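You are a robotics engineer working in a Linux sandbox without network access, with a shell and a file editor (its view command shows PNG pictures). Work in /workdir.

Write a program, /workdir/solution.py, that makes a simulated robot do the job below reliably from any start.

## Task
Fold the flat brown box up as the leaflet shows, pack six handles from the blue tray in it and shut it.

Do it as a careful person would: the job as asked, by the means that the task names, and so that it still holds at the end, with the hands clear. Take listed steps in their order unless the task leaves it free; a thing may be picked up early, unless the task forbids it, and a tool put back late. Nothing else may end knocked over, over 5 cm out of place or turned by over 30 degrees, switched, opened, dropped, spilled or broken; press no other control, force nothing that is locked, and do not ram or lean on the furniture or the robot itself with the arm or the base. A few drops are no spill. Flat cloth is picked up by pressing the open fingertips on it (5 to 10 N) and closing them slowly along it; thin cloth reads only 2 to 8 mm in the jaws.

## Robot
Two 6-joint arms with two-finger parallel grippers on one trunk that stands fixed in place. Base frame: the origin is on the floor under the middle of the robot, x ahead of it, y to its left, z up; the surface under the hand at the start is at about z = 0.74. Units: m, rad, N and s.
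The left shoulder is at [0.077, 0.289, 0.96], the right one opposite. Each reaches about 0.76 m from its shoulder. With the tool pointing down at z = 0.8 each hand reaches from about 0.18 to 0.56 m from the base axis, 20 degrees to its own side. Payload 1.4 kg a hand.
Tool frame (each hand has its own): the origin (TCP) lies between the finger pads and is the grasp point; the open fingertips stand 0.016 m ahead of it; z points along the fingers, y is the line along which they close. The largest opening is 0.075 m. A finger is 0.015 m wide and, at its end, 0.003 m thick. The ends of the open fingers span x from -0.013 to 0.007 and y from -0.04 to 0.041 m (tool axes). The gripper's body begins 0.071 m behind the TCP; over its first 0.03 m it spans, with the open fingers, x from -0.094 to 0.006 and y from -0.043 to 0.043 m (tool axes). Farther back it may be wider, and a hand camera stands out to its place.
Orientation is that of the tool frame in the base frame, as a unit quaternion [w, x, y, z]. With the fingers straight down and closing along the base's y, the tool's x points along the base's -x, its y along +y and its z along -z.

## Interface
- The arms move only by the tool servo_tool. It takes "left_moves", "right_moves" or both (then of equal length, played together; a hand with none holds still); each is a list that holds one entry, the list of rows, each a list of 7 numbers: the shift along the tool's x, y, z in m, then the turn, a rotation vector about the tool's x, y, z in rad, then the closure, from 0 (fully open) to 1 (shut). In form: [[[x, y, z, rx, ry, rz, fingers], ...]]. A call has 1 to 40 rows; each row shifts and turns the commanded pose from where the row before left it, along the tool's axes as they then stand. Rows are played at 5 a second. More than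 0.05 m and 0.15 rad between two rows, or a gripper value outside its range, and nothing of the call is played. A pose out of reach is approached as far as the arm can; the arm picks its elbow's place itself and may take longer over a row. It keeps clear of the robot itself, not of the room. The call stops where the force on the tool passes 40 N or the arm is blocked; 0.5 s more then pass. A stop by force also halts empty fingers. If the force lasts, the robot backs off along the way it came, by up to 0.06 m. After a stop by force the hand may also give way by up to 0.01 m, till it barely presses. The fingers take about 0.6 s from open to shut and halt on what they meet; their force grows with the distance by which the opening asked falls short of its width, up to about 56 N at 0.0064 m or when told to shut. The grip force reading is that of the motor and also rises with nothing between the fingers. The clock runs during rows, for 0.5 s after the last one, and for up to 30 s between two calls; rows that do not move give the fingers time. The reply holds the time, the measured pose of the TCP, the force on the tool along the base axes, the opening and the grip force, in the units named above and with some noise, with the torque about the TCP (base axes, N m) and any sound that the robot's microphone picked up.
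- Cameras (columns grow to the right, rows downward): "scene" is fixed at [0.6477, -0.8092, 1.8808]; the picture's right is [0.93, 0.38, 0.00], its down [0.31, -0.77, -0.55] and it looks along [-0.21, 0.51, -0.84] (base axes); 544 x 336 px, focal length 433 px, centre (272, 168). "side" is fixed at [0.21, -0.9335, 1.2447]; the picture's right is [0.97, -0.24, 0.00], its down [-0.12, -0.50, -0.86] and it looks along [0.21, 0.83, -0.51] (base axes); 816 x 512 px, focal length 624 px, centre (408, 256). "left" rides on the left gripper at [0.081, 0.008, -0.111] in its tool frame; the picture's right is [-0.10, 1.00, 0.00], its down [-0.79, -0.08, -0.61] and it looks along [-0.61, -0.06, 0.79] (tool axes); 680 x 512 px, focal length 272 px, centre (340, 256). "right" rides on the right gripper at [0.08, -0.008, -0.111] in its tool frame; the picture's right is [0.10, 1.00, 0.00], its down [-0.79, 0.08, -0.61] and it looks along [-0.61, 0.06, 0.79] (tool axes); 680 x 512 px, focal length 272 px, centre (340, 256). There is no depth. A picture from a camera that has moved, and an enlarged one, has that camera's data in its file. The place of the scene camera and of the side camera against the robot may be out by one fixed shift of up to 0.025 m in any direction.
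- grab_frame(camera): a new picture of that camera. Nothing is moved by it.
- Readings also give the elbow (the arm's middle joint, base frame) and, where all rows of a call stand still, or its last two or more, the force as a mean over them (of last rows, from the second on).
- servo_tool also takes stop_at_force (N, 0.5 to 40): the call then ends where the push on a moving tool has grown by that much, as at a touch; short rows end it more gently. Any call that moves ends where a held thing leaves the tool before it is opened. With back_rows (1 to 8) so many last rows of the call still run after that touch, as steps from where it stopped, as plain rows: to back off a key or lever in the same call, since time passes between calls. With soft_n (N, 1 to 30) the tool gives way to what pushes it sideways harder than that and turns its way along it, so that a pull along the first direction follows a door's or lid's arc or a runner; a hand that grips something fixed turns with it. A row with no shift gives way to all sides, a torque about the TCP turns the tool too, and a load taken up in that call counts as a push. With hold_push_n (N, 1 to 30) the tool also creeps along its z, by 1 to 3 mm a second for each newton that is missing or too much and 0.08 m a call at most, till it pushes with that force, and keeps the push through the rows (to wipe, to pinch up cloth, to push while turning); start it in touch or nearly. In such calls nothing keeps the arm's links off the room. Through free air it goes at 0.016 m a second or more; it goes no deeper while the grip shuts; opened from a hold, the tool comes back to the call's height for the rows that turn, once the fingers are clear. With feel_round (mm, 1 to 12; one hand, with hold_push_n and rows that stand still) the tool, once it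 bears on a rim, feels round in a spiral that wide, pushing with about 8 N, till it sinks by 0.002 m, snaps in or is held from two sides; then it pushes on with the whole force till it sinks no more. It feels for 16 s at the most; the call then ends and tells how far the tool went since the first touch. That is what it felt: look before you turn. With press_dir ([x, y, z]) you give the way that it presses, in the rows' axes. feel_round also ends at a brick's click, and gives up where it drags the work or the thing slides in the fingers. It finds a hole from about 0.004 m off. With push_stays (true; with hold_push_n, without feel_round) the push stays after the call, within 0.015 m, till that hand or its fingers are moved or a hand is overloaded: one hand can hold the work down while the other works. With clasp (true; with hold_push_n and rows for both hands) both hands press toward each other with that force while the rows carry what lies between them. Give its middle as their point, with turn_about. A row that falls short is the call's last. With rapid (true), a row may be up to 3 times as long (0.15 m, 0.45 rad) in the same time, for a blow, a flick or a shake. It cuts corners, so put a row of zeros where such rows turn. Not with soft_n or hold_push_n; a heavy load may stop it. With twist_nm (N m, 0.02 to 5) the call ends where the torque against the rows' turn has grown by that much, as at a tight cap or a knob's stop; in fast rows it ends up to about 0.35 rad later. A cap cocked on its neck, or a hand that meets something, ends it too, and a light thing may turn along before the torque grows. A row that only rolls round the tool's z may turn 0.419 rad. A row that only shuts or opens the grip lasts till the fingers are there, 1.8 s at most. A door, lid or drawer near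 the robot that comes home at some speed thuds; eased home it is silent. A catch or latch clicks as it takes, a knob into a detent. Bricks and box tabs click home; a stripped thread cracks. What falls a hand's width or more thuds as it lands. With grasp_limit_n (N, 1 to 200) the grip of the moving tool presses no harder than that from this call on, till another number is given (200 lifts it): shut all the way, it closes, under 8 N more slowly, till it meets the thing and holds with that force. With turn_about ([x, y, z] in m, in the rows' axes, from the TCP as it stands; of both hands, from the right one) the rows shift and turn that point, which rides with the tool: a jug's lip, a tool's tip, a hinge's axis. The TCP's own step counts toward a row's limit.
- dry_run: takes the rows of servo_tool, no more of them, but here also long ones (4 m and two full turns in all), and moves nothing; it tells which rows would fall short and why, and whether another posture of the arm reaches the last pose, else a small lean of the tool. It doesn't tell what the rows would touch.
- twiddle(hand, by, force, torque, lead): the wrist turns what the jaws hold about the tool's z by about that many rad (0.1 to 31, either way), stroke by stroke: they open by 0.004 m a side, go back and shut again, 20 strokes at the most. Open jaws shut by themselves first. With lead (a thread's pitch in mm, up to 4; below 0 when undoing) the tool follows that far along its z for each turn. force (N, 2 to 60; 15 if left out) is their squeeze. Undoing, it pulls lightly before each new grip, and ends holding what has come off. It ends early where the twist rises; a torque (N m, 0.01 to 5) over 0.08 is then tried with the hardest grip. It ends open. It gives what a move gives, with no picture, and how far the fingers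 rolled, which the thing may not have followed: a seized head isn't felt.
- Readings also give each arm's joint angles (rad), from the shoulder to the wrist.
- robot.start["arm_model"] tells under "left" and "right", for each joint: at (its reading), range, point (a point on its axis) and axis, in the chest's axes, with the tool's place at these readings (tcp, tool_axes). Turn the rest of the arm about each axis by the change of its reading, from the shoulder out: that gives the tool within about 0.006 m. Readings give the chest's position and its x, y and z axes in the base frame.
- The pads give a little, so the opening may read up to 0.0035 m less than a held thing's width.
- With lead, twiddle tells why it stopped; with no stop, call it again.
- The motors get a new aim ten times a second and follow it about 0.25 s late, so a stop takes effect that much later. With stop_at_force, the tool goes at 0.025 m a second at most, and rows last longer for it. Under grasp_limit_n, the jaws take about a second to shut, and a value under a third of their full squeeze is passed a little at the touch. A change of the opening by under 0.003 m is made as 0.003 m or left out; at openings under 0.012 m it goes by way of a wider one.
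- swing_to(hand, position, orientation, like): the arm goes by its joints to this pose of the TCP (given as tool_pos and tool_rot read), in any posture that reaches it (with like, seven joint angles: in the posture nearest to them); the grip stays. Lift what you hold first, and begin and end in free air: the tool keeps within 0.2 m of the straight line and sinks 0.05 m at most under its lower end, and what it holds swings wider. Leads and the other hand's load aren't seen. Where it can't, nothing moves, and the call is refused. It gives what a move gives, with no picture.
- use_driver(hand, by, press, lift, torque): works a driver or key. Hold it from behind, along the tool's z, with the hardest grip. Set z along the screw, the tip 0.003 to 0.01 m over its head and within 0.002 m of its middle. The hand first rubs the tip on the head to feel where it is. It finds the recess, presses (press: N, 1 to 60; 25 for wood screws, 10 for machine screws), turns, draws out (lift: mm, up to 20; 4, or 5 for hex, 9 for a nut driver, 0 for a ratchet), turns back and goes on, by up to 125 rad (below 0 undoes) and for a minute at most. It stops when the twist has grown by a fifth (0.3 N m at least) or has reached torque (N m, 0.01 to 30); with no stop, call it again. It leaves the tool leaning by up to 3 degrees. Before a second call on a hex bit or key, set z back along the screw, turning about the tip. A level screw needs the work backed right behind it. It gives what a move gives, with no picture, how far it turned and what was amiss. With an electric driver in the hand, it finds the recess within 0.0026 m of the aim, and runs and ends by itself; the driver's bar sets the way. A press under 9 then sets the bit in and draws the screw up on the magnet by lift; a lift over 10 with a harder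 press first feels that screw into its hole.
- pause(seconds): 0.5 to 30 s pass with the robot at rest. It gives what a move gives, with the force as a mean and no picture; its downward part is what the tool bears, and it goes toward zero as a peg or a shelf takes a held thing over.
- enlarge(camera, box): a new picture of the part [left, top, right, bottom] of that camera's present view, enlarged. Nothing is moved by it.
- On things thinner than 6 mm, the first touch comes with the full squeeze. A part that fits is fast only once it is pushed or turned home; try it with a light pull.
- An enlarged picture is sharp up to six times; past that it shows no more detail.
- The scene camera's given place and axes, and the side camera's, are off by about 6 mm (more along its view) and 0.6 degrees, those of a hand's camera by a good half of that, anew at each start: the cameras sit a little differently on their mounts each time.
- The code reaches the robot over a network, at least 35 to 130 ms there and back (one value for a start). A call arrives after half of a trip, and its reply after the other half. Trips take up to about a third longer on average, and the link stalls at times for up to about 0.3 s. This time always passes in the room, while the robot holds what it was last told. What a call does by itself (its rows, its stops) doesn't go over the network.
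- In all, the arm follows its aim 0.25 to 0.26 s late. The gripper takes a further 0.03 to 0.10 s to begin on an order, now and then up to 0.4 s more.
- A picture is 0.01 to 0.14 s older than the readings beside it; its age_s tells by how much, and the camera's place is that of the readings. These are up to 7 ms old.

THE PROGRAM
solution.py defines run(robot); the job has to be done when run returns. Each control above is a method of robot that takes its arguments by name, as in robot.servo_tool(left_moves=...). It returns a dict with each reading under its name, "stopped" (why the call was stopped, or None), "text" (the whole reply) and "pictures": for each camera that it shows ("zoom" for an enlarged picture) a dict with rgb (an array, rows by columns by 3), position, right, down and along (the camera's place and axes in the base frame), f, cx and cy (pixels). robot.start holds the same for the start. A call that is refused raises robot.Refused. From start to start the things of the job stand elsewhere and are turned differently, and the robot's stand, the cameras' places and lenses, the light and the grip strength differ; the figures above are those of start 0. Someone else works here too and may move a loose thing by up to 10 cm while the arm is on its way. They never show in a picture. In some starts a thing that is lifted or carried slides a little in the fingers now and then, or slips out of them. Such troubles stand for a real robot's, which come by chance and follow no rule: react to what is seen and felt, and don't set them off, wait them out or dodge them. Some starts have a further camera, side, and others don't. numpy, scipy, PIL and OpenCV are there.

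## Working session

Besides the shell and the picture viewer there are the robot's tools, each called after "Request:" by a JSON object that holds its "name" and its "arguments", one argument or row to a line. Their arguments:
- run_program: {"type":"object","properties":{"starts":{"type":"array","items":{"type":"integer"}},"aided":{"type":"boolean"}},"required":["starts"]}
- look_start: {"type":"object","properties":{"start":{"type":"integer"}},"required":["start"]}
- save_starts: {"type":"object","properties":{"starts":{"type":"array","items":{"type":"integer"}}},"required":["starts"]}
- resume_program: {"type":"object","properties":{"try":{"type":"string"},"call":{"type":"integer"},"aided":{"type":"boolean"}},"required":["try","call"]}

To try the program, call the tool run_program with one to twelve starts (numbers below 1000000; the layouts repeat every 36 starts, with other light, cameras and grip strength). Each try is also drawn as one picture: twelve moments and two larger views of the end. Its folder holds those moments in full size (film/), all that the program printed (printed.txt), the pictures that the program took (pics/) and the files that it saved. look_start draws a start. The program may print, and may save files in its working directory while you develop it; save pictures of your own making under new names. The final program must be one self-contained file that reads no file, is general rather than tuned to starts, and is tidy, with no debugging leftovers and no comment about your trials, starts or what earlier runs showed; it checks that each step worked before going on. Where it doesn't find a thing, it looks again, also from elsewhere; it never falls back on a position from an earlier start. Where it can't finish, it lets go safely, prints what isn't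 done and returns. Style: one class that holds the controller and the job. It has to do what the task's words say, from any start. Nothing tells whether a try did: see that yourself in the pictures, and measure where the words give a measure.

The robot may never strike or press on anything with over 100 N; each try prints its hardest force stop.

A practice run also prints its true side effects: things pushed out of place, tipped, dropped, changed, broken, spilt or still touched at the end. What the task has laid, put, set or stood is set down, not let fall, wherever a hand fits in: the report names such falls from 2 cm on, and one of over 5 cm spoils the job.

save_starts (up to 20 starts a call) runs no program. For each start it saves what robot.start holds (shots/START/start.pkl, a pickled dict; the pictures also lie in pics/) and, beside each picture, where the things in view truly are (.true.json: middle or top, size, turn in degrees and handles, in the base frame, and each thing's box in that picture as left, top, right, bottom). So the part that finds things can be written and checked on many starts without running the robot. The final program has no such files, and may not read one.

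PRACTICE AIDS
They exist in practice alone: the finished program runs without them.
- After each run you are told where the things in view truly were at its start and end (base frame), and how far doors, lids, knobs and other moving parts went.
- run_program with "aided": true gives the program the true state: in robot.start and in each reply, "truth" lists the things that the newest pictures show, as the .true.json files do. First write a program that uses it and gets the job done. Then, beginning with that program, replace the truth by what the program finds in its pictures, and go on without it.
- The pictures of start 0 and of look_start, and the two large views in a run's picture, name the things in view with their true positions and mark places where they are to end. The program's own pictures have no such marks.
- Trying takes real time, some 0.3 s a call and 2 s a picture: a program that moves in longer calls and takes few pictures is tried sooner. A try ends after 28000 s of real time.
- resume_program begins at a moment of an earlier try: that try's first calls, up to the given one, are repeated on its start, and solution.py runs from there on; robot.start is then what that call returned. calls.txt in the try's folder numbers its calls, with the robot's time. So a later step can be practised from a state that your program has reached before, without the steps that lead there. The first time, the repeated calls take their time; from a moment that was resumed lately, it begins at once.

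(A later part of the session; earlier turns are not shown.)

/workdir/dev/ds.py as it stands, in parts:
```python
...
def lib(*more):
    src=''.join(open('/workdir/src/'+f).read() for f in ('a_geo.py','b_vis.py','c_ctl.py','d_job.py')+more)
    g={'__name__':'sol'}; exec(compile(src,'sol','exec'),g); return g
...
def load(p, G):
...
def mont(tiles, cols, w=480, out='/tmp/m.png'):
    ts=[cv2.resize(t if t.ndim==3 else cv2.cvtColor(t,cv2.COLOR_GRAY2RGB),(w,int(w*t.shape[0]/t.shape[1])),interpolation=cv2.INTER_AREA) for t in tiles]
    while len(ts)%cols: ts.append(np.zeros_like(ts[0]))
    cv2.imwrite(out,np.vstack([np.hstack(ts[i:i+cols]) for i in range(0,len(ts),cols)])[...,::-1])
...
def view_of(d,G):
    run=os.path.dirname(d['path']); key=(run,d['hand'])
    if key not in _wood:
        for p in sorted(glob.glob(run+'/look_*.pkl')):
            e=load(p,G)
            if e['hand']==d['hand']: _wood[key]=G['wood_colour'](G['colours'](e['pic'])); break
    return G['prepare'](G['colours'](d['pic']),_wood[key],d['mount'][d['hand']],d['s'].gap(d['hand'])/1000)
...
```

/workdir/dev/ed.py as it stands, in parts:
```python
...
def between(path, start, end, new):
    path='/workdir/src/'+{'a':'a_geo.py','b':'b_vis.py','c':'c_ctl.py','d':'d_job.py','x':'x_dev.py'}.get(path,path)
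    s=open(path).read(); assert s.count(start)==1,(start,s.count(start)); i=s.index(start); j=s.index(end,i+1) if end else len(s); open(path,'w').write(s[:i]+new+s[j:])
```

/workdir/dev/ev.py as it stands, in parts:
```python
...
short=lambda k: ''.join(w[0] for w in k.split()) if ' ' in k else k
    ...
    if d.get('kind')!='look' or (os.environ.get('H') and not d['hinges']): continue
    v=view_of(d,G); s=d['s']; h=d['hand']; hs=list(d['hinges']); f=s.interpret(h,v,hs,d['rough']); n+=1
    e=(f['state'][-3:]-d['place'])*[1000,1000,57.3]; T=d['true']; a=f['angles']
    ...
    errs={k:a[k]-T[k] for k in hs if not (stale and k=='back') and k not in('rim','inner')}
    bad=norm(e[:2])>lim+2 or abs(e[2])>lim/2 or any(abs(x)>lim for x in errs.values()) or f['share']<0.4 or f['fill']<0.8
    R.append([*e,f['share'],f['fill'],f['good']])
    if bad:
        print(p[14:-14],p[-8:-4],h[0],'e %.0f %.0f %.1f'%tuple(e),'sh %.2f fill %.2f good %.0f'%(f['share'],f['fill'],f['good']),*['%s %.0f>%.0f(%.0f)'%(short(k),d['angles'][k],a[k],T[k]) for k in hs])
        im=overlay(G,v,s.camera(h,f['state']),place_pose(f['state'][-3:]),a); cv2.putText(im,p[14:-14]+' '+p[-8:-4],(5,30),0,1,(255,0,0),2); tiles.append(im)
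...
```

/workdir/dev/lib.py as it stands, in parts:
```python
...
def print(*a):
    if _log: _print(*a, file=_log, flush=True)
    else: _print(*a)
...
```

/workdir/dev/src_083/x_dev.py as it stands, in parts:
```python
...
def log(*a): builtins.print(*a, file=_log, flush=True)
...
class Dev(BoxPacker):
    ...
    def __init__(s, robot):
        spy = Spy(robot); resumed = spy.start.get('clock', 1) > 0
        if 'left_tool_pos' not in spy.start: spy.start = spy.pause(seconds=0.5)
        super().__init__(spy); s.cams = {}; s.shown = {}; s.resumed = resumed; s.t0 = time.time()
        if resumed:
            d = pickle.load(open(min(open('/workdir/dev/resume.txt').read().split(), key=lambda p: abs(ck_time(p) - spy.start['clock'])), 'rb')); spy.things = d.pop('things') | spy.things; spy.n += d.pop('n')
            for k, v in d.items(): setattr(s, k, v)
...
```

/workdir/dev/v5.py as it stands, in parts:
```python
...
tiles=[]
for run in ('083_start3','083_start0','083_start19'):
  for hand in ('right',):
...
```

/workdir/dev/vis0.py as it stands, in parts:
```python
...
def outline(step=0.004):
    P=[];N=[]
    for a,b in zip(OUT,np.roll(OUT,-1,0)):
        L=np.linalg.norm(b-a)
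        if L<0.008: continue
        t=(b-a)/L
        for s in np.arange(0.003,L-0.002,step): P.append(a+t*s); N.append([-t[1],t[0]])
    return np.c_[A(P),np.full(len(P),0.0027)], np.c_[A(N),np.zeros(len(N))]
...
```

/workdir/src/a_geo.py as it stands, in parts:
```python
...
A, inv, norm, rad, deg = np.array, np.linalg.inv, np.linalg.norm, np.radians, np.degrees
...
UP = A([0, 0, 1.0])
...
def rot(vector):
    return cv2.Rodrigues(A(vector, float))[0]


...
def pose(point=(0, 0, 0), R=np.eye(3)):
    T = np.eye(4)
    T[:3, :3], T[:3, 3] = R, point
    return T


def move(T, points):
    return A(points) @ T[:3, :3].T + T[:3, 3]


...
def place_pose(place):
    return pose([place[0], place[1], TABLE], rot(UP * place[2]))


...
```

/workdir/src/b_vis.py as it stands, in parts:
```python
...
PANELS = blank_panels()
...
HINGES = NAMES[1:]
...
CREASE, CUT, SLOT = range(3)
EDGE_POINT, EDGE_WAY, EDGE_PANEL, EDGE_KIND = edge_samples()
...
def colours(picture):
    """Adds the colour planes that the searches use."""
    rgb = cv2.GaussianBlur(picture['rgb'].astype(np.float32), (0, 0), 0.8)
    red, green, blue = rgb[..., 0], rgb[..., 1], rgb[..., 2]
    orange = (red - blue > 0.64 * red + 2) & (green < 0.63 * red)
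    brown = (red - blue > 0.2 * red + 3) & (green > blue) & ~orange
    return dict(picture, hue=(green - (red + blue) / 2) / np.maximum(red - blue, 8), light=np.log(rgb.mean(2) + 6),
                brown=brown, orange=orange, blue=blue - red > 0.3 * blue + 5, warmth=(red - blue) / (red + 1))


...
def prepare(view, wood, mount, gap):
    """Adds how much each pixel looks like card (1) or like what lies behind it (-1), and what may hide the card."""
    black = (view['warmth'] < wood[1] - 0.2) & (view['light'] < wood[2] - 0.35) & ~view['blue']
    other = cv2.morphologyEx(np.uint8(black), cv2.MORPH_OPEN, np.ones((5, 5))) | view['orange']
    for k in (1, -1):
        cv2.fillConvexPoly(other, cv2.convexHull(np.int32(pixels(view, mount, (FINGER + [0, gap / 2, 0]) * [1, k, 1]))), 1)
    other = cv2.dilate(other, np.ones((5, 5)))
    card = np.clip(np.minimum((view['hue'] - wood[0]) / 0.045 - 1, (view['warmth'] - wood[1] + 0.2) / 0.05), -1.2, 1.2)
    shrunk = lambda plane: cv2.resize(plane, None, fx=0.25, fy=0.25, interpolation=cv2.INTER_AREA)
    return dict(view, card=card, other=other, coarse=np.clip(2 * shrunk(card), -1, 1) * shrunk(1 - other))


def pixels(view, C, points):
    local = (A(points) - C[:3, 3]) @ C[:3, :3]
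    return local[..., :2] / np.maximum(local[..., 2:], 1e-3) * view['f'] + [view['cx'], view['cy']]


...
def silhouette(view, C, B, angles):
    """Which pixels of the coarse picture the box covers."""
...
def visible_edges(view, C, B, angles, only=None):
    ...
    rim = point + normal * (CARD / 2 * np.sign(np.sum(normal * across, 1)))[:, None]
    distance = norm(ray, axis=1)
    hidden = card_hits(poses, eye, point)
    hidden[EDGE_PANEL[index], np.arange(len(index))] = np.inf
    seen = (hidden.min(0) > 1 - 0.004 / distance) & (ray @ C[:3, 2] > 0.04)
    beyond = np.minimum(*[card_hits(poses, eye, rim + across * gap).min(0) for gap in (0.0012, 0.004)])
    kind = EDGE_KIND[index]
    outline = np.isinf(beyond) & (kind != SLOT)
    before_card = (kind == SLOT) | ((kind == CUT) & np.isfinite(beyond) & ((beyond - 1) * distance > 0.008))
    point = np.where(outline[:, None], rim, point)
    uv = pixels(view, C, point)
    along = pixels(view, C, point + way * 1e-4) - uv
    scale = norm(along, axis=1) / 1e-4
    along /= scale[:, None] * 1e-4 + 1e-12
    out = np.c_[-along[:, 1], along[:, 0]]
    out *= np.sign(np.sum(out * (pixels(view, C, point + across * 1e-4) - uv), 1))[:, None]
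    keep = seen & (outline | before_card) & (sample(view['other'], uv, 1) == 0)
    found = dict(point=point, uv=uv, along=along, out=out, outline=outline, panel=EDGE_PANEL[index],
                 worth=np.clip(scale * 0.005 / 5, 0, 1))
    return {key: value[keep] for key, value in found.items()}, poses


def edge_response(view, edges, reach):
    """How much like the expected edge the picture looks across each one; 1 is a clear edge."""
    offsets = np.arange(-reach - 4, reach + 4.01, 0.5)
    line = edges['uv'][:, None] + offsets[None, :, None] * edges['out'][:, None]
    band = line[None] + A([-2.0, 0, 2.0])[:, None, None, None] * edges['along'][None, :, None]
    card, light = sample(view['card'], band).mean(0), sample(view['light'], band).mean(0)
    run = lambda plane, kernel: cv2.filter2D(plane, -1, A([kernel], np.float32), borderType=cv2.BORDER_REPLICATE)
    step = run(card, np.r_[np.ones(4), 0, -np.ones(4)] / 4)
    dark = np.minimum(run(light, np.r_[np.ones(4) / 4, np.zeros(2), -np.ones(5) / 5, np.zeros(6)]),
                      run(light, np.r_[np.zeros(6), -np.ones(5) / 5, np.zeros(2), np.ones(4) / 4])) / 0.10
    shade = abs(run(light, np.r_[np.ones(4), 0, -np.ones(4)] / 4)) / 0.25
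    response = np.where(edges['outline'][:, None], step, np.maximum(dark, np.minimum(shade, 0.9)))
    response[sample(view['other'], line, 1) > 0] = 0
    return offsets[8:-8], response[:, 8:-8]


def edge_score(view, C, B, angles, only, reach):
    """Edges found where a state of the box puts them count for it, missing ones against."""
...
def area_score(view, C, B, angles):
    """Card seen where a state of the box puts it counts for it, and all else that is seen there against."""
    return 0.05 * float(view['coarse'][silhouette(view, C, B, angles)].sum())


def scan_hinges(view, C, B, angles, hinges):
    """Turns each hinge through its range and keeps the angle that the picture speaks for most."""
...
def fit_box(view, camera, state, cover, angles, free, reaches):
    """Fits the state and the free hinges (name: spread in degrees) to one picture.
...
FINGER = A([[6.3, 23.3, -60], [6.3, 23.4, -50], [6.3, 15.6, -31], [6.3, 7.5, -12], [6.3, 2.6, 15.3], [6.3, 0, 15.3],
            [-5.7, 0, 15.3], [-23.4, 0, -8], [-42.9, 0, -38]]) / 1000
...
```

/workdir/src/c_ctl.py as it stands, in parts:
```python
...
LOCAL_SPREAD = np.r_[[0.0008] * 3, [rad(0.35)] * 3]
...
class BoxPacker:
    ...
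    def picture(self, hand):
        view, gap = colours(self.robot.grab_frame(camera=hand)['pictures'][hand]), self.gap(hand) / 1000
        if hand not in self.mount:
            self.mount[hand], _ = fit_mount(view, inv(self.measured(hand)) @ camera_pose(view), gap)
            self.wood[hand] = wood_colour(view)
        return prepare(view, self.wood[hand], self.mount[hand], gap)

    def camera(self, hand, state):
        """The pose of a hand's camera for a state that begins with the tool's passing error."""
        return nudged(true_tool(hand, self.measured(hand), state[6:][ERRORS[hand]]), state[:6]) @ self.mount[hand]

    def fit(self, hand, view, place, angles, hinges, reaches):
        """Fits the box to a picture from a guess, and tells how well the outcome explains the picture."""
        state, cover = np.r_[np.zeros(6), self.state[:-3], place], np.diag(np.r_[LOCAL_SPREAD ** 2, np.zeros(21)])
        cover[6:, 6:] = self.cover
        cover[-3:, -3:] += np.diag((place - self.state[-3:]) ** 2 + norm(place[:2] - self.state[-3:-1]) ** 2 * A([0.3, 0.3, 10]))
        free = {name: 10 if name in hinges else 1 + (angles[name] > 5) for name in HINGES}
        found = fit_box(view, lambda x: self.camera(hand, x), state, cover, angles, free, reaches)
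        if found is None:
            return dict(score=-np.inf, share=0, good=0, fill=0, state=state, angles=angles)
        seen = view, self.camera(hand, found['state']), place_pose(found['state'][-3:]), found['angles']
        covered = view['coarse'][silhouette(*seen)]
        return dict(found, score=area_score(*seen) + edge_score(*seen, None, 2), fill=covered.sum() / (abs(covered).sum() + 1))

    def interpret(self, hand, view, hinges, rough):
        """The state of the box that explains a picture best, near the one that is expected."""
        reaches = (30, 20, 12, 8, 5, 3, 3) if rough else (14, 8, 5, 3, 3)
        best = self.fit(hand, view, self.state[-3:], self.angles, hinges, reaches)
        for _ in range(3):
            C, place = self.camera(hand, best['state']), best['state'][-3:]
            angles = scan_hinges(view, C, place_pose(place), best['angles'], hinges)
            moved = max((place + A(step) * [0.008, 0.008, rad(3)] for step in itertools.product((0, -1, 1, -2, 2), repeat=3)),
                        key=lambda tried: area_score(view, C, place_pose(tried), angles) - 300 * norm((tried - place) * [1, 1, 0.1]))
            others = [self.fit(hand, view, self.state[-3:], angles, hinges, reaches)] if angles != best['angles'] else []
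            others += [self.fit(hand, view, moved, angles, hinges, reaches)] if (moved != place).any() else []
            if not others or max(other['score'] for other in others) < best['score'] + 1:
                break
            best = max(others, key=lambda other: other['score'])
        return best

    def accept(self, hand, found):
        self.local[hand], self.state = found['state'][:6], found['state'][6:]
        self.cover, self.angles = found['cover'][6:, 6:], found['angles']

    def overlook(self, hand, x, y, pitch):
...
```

View /tmp/m.png

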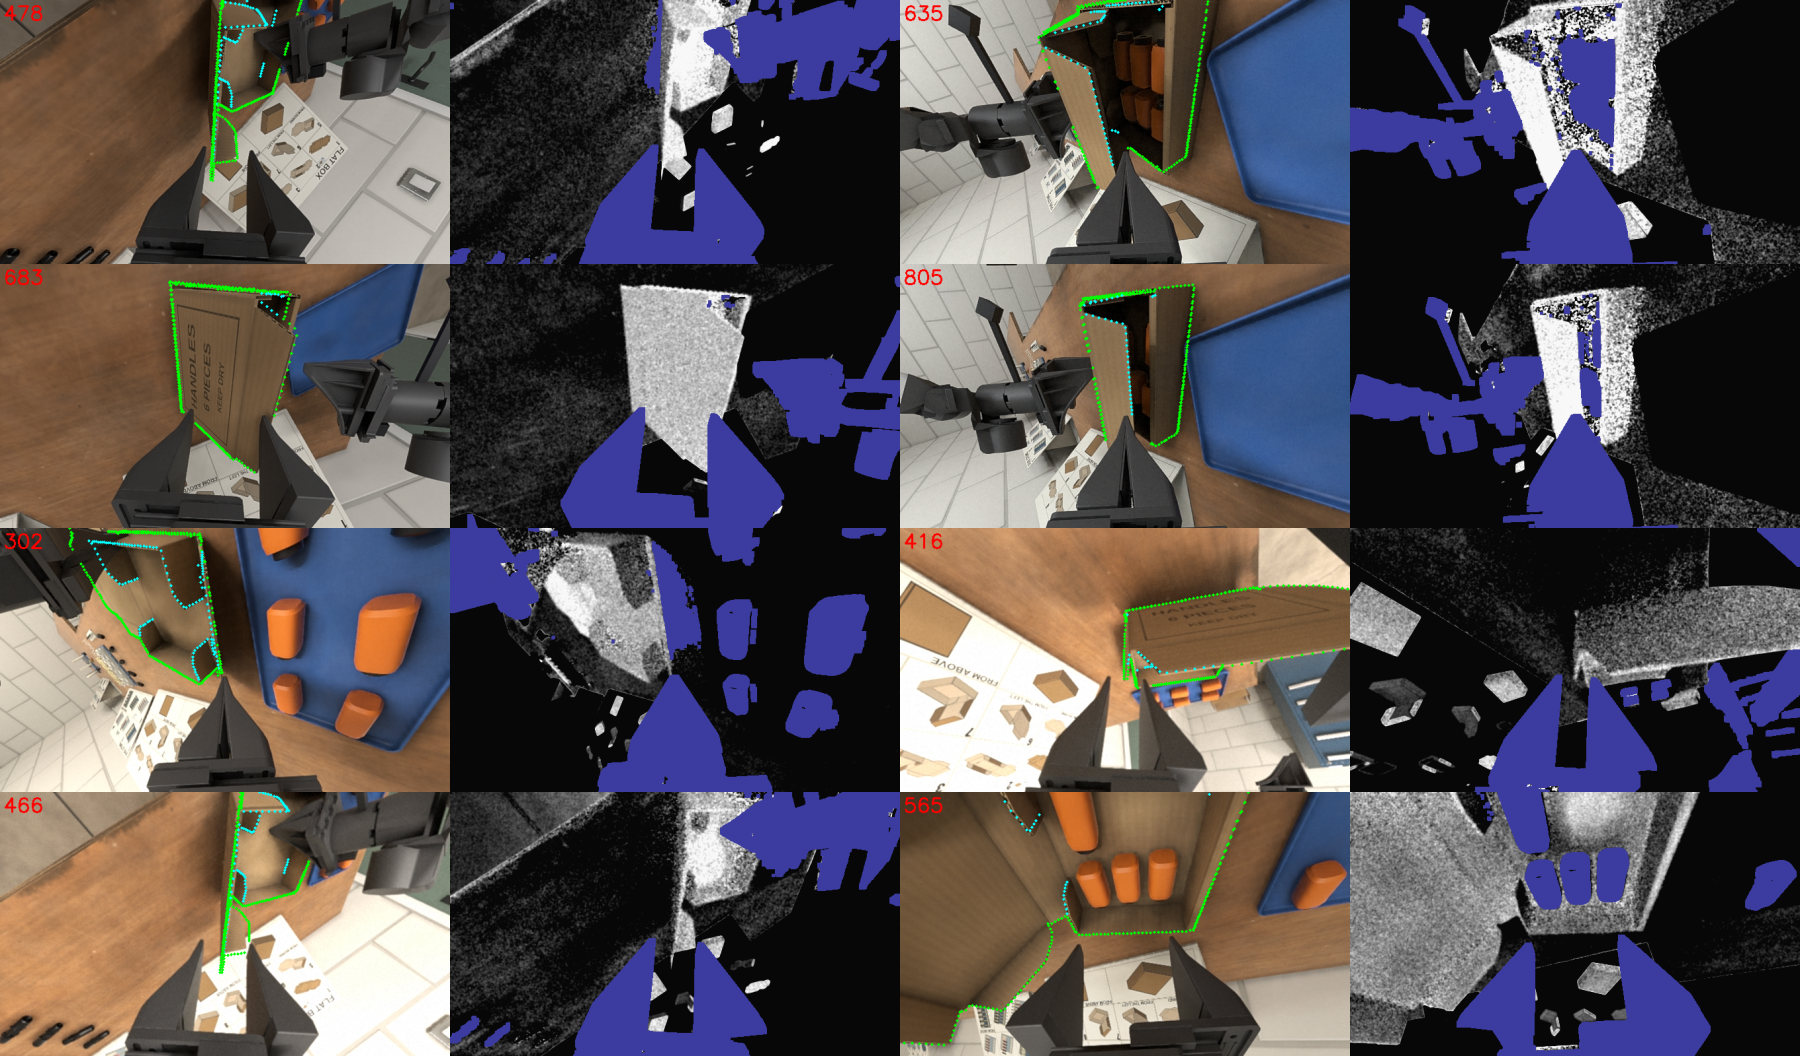

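```bash
cd /workdir; cat > /tmp/p4.py <<'E'
import sys; sys.path.insert(0,'/workdir/dev'); from ed import *
sub('b', """    return dict(picture, hue=(green - (red + blue) / 2) / np.maximum(red - blue, 8), light=np.log(rgb.mean(2) + 6),
                brown=brown,""", """    hue = (green - (red + blue) / 2) / np.maximum(red - blue, 8) - np.maximum(red - 150, 0) / 1600
    return dict(picture, hue=hue, light=np.log(rgb.mean(2) + 6), brown=brown,
               """)
between('b', "    other = cv2.morphologyEx(np.uint8(black)", "def pixels(", '''    lit = np.clip((view['light'] - wood[2] + 1.5) / 0.6, 0, 1)
    other = cv2.morphologyEx(np.uint8(black & (lit > 0.1)), cv2.MORPH_OPEN, np.ones((5, 5))) | (view['orange'] & (lit > 0.8))
    for k in (1, -1):
        cv2.fillConvexPoly(other, cv2.convexHull(np.int32(pixels(view, mount, (FINGER + [0, gap / 2, 0]) * [1, k, 1]))), 1)
    other = cv2.dilate(other, np.ones((5, 5)))
    card = lit * np.clip(np.minimum((view['hue'] - wood[0]) / 0.04 - 1, (view['warmth'] - wood[1] + 0.2) / 0.05), -1.2, 1.2)
    shrunk = lambda plane: cv2.resize(plane, None, fx=0.25, fy=0.25, interpolation=cv2.INTER_AREA)
    return dict(view, card=card, other=other, coarse=np.clip(1.5 * shrunk(card), -1, 1) * shrunk(1 - other))


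''')
sub('b', "((kind == CUT) & np.isfinite(beyond) & ((beyond - 1) * distance > 0.008))", "(np.isfinite(beyond) & ((beyond - 1) * distance > np.where(kind == CUT, 0.008, 0.02)))")
sub('b', "point = np.where(outline[:, None], rim, point)", "point = np.where((outline | (kind == CREASE))[:, None], rim, point)")
sub('b', """    scale = norm(along, axis=1) / 1e-4
    along /= scale[:, None] * 1e-4 + 1e-12
""", """    along /= norm(along, axis=1, keepdims=True) + 1e-12
""")
sub('b', """panel=EDGE_PANEL[index],
                 worth=np.clip(scale * 0.005 / 5, 0, 1))
    return {key: value[keep] for key, value in found.items()}, poses""", """panel=EDGE_PANEL[index])
    crowd = np.maximum(1 - cdist(uv[keep], uv[keep]) / 7, 0).sum(1)
    return dict({key: value[keep] for key, value in found.items()}, worth=1 / crowd), poses""")
sub('b', "response = np.where(edges['outline'][:, None], step, np.maximum(dark, np.minimum(shade, 0.9)))", "response = np.where(edges['outline'][:, None], np.maximum(step, np.minimum(shade, 0.55)), np.maximum(dark, np.minimum(shade, 0.9)))")
between('c', '    def fit(self, hand', '    def accept(', '''    def fit(self, hand, view, place, angles, hinges, reaches):
        """Fits the box to a picture from a guess, and tells how well the outcome explains the picture."""
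        state, cover = np.r_[np.zeros(6), self.state[:-3], place], np.diag(np.r_[LOCAL_SPREAD ** 2, np.zeros(21)])
        cover[6:, 6:] = self.cover
        cover[-3:, -3:] += np.diag((place - self.state[-3:]) ** 2 + norm(place[:2] - self.state[-3:-1]) ** 2 * A([0.3, 0.3, 10]))
        parents = [parent for name in hinges for parent in PANELS[name]['chain']]
        free = {name: 8 if name in hinges else 3 if name in parents else 0.5 + (angles[name] > 5) for name in HINGES}
        found = fit_box(view, lambda x: self.camera(hand, x), state, cover, angles, free, reaches)
        if found is None:
            return dict(score=-np.inf, share=0, good=0, fill=0, state=state, angles=angles)
        seen = view, self.camera(hand, found['state']), place_pose(found['state'][-3:]), found['angles']
        covered = view['coarse'][silhouette(*seen)]
        return dict(found, score=area_score(*seen) + edge_score(*seen, None, 2), fill=covered.sum() / (abs(covered).sum() + 1))

    def interpret(self, hand, view, hinges, rough):
        """The state of the box that explains a picture best, near the one that is expected."""
        reaches, score = (30, 20, 12, 8, 5, 3, 3) if rough else (14, 8, 5, 3, 3), lambda found: found['score']
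        best = self.fit(hand, view, self.state[-3:], self.angles, hinges, reaches)
        for _ in range(3):
            C, place = self.camera(hand, best['state']), best['state'][-3:]
            angles = scan_hinges(view, C, place_pose(place), best['angles'], hinges)
            guesses = [(self.state[-3:], angles)] * (angles != best['angles'])
            if best['share'] < 0.85:
                near = [place + A(step) * [0.007, 0.007, rad(3)] for step in itertools.product((0, -1, 1, -2, 2), repeat=3)]
                near.sort(key=lambda tried: 300 * norm((tried - place) * [1, 1, 0.1]) - area_score(view, C, place_pose(tried), angles))
                guesses += [(tried, known) for tried in near[:3] for known in [self.angles] + [angles] * bool(hinges)]
            other = max([best] + [self.fit(hand, view, *guess, hinges, reaches) for guess in guesses], key=score)
            if score(other) < score(best) + 2:
                break
            best = other
        return best

''')
E
python3 /tmp/p4.py; cd dev; python3 - <<'E'
s=open('ev.py').read()
s=s.replace("hs=list(d['hinges']); f=s.interpret(h,v,hs,d['rough'])","hs=list(d['hinges']); sc=[k for k in hs if abs(d['angles'][k]-round(d['angles'][k]))<1e-9 or abs(d['angles'][k]-.64*(157-13))<.1 or abs(d['angles'][k]-d['true'][k])>5 or norm(np.sqrt(np.diag(d['cover'])[-1:]))>.024]; sc=sc[-1:] if any('ear' in k or 'wing' in k for k in hs) or (hs==['back','lid','flap'] and d['angles']['back']<70) else sc; f=s.interpret(h,v,sc,d['rough'])")
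s=s.replace("f['fill']<0.8","f['fill']<0.6").replace("'%s %.0f>%.0f(%.0f)'%(short(k),","'%s %.0f>%.0f(%.0f)'%(short(k)+'*'*(k in sc),")
open('ev.py','w').write(s)
E
python3 ev.py 083_start3 083_start5 > /tmp/e1.txt & python3 ev.py 083_start19 083_start0 > /tmp/e2.txt; wait; cat /tmp/e1.txt /tmp/e2.txt | sed 's/083_start//'
```

```text
3 0042 r e -2 -0 0.3 sh 0.95 fill 0.99 good 84 ns* 65>54(50)
3 0099 r e 0 0 -0.9 sh 0.94 fill 1.00 good 96 fs* 65>52(48)
3 0247 l e 2 2 -0.6 sh 0.92 fill 0.98 good 173 front* 49>36(42) rim* -0>11(1) inner* 0>5(1)
3 0447 r e 2 -1 -0.1 sh 0.82 fill 0.98 good 128 back 39>36(35) lid 21>20(22) nw* 49>55(50)
3 0638 l e 1 1 -0.5 sh 0.76 fill 0.83 good 117 back* 91>94(90) lid* 53>53(57) flap* 56>114(56)
3 0641 l e 2 2 -0.5 sh 0.78 fill 0.83 good 119 back* 92>91(90) lid* 57>54(54) flap* 56>61(56)
3 0683 r e -5 -16 -0.3 sh 0.67 fill 0.97 good 78 back* 88>89(66) lid* 92>24(46) flap* 87>-10(-3)
3 0802 l e 0 0 -1.3 sh 0.87 fill 0.80 good 118 back* 90>88(83) lid* 58>59(64) flap* 55>57(55)
3 0805 l e 1 3 -1.3 sh 0.89 fill 0.86 good 118 back* 83>85(87) lid* 64>71(69) flap* 55>62(55)
5 0044 r e -0 -1 -0.4 sh 0.94 fill 0.99 good 96 ns* 65>51(48)
5 0102 r e -2 -0 0.0 sh 0.87 fill 0.99 good 76 fs* 65>56(52)
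5 0135 r e -1 1 -0.5 sh 0.89 fill 0.99 good 97 fs 81>82(81) ffe* 92>92(87)
5 0235 l e -1 1 1.4 sh 0.83 fill 0.99 good 128 front* 49>47(42) rim* -0>-5(1) inner* 0>-4(1)
5 0351 l e -1 -0 0.0 sh 0.54 fill 0.99 good 84 back* 38>35(13) lid* 10>16(129)
5 0363 r e 14 81 38.0 sh 0.19 fill 0.40 good 14
5 0393 r e 0 1 0.2 sh 0.83 fill -0.07 good 75
5 0430 l e 1 -0 0.2 sh 0.54 fill 0.98 good 111 back* 38>42(11) lid* 10>8(130)
5 0442 r e -42 70 15.5 sh 0.35 fill 0.84 good 34
126 looks 0.82 s each [[-2.22, -1.18, -0.8, 0.64, 0.83, 79.1], [0.37, -0.02, -0.14, 0.87, 0.99, 113.0], [2.05, 2.05, 0.5, 0.99, 1.0, 172.62]]
{'3r': [-0.06, 0.49, 4.69], '083_start3l': [-0.05, 0.48, 4.65], '083_start5r': [-0.07, 0.52, 4.78], '083_start5l': [-0.08, 0.47, 4.8]}
19 0030 r e -1 -0 0.4 sh 0.96 fill 0.99 good 84 ns* 0>11(14)
19 0096 r e -1 1 -0.1 sh 0.90 fill 0.98 good 82 fs* 65>58(52)
19 0271 l e 1 -0 0.6 sh 0.90 fill 0.89 good 158 front* 49>39(42) rim* -0>3(1) inner* 0>8(1)
19 0302 l e -1 -1 0.1 sh 0.78 fill 0.59 good 140
19 0385 l e -0 -2 -0.0 sh 0.60 fill 0.97 good 116 back* 38>40(90) lid* 10>23(26)
19 0438 r e 1 -1 0.1 sh 0.84 fill 0.99 good 114 back 39>40(39) lid 24>22(22) fw* 88>93(88)
19 0582 l e -0 -2 0.8 sh 0.88 fill 0.57 good 107
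19 0595 l e -0 -2 -0.4 sh 0.75 fill 0.55 good 138
0 0098 r e -0 1 -1.0 sh 0.86 fill 0.99 good 75 fs* 65>58(55)
0 0229 l e 2 2 -0.7 sh 0.88 fill 0.98 good 158 front* 49>39(42) rim* -0>5(1) inner* -0>4(1)
0 0420 l e 1 1 -0.6 sh 0.60 fill 0.99 good 107 back* 38>40(91) lid* 10>21(27)
134 looks 0.57 s each [[-1.06, -2.35, -1.1, 0.68, 0.85, 80.76], [0.65, 0.33, -0.28, 0.87, 0.98, 108.79], [2.35, 1.83, 0.76, 0.97, 1.0, 168.21]]
{'19r': [-0.07, 0.5, 5.0], '083_start19l': [-0.03, 0.49, 4.83], '083_start0r': [-0.07, 0.51, 4.65], '083_start0l': [-0.05, 0.45, 4.61]}
```

```bash
cd /workdir/dev; cat > v9.py <<'E'
from ds import *
G=lib(); globals().update({k:v for k,v in G.items() if not k.startswith('__')}); t=[]
for a in sys.argv[1:]:
    r,n=a.split(':')
    d=load('/workdir/runs/%s/look_%04d.pkl'%(r,int(n)),G); v=view_of(d,G); s=d['s']; h=d['hand']; C=s.camera(h,np.r_[np.zeros(6),s.state]); off=np.r_[s.state[-3:-1]-d['place'][:2],0]
    im=v['rgb'].copy(); print(d['handles'][0])
    for q in d['handles']:
        P=move(pose(A(q['centre'])+off,rot(UP*rad(q['yaw']))),A(list(itertools.product((-1,1),repeat=3)))*A(q['size'])/2)
        cv2.polylines(im,[cv2.convexHull(np.int32(pixels(v,C,P)))],True,(0,255,0),1)
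    t+=[im[:400],np.uint8(v['orange'][:400]*255)]
mont(t,4,450); mont(t[::2]+t[1::2],3,600)
E
python3 v9.py 083_start3:498 083_start3:518 083_start3:611 | cut -c1-300
```

```text
{'name': 'handle', 'centre': [0.489, 0.003, 0.757], 'size': [0.028, 0.052, 0.028], 'yaw': -160.0, 'tilt': 2, 'foot_top_z': [0.742, 0.772]}
{'name': 'handle', 'centre': [0.411, -0.21, 0.756], 'size': [0.028, 0.052, 0.028], 'yaw': 66.0, 'tilt': 2, 'foot_top_z': [0.741, 0.771]}
{'name': 'handle', 'centre': [0.411, -0.21, 0.756], 'size': [0.028, 0.052, 0.028], 'yaw': 66.0, 'tilt': 2, 'foot_top_z': [0.741, 0.771]}
```

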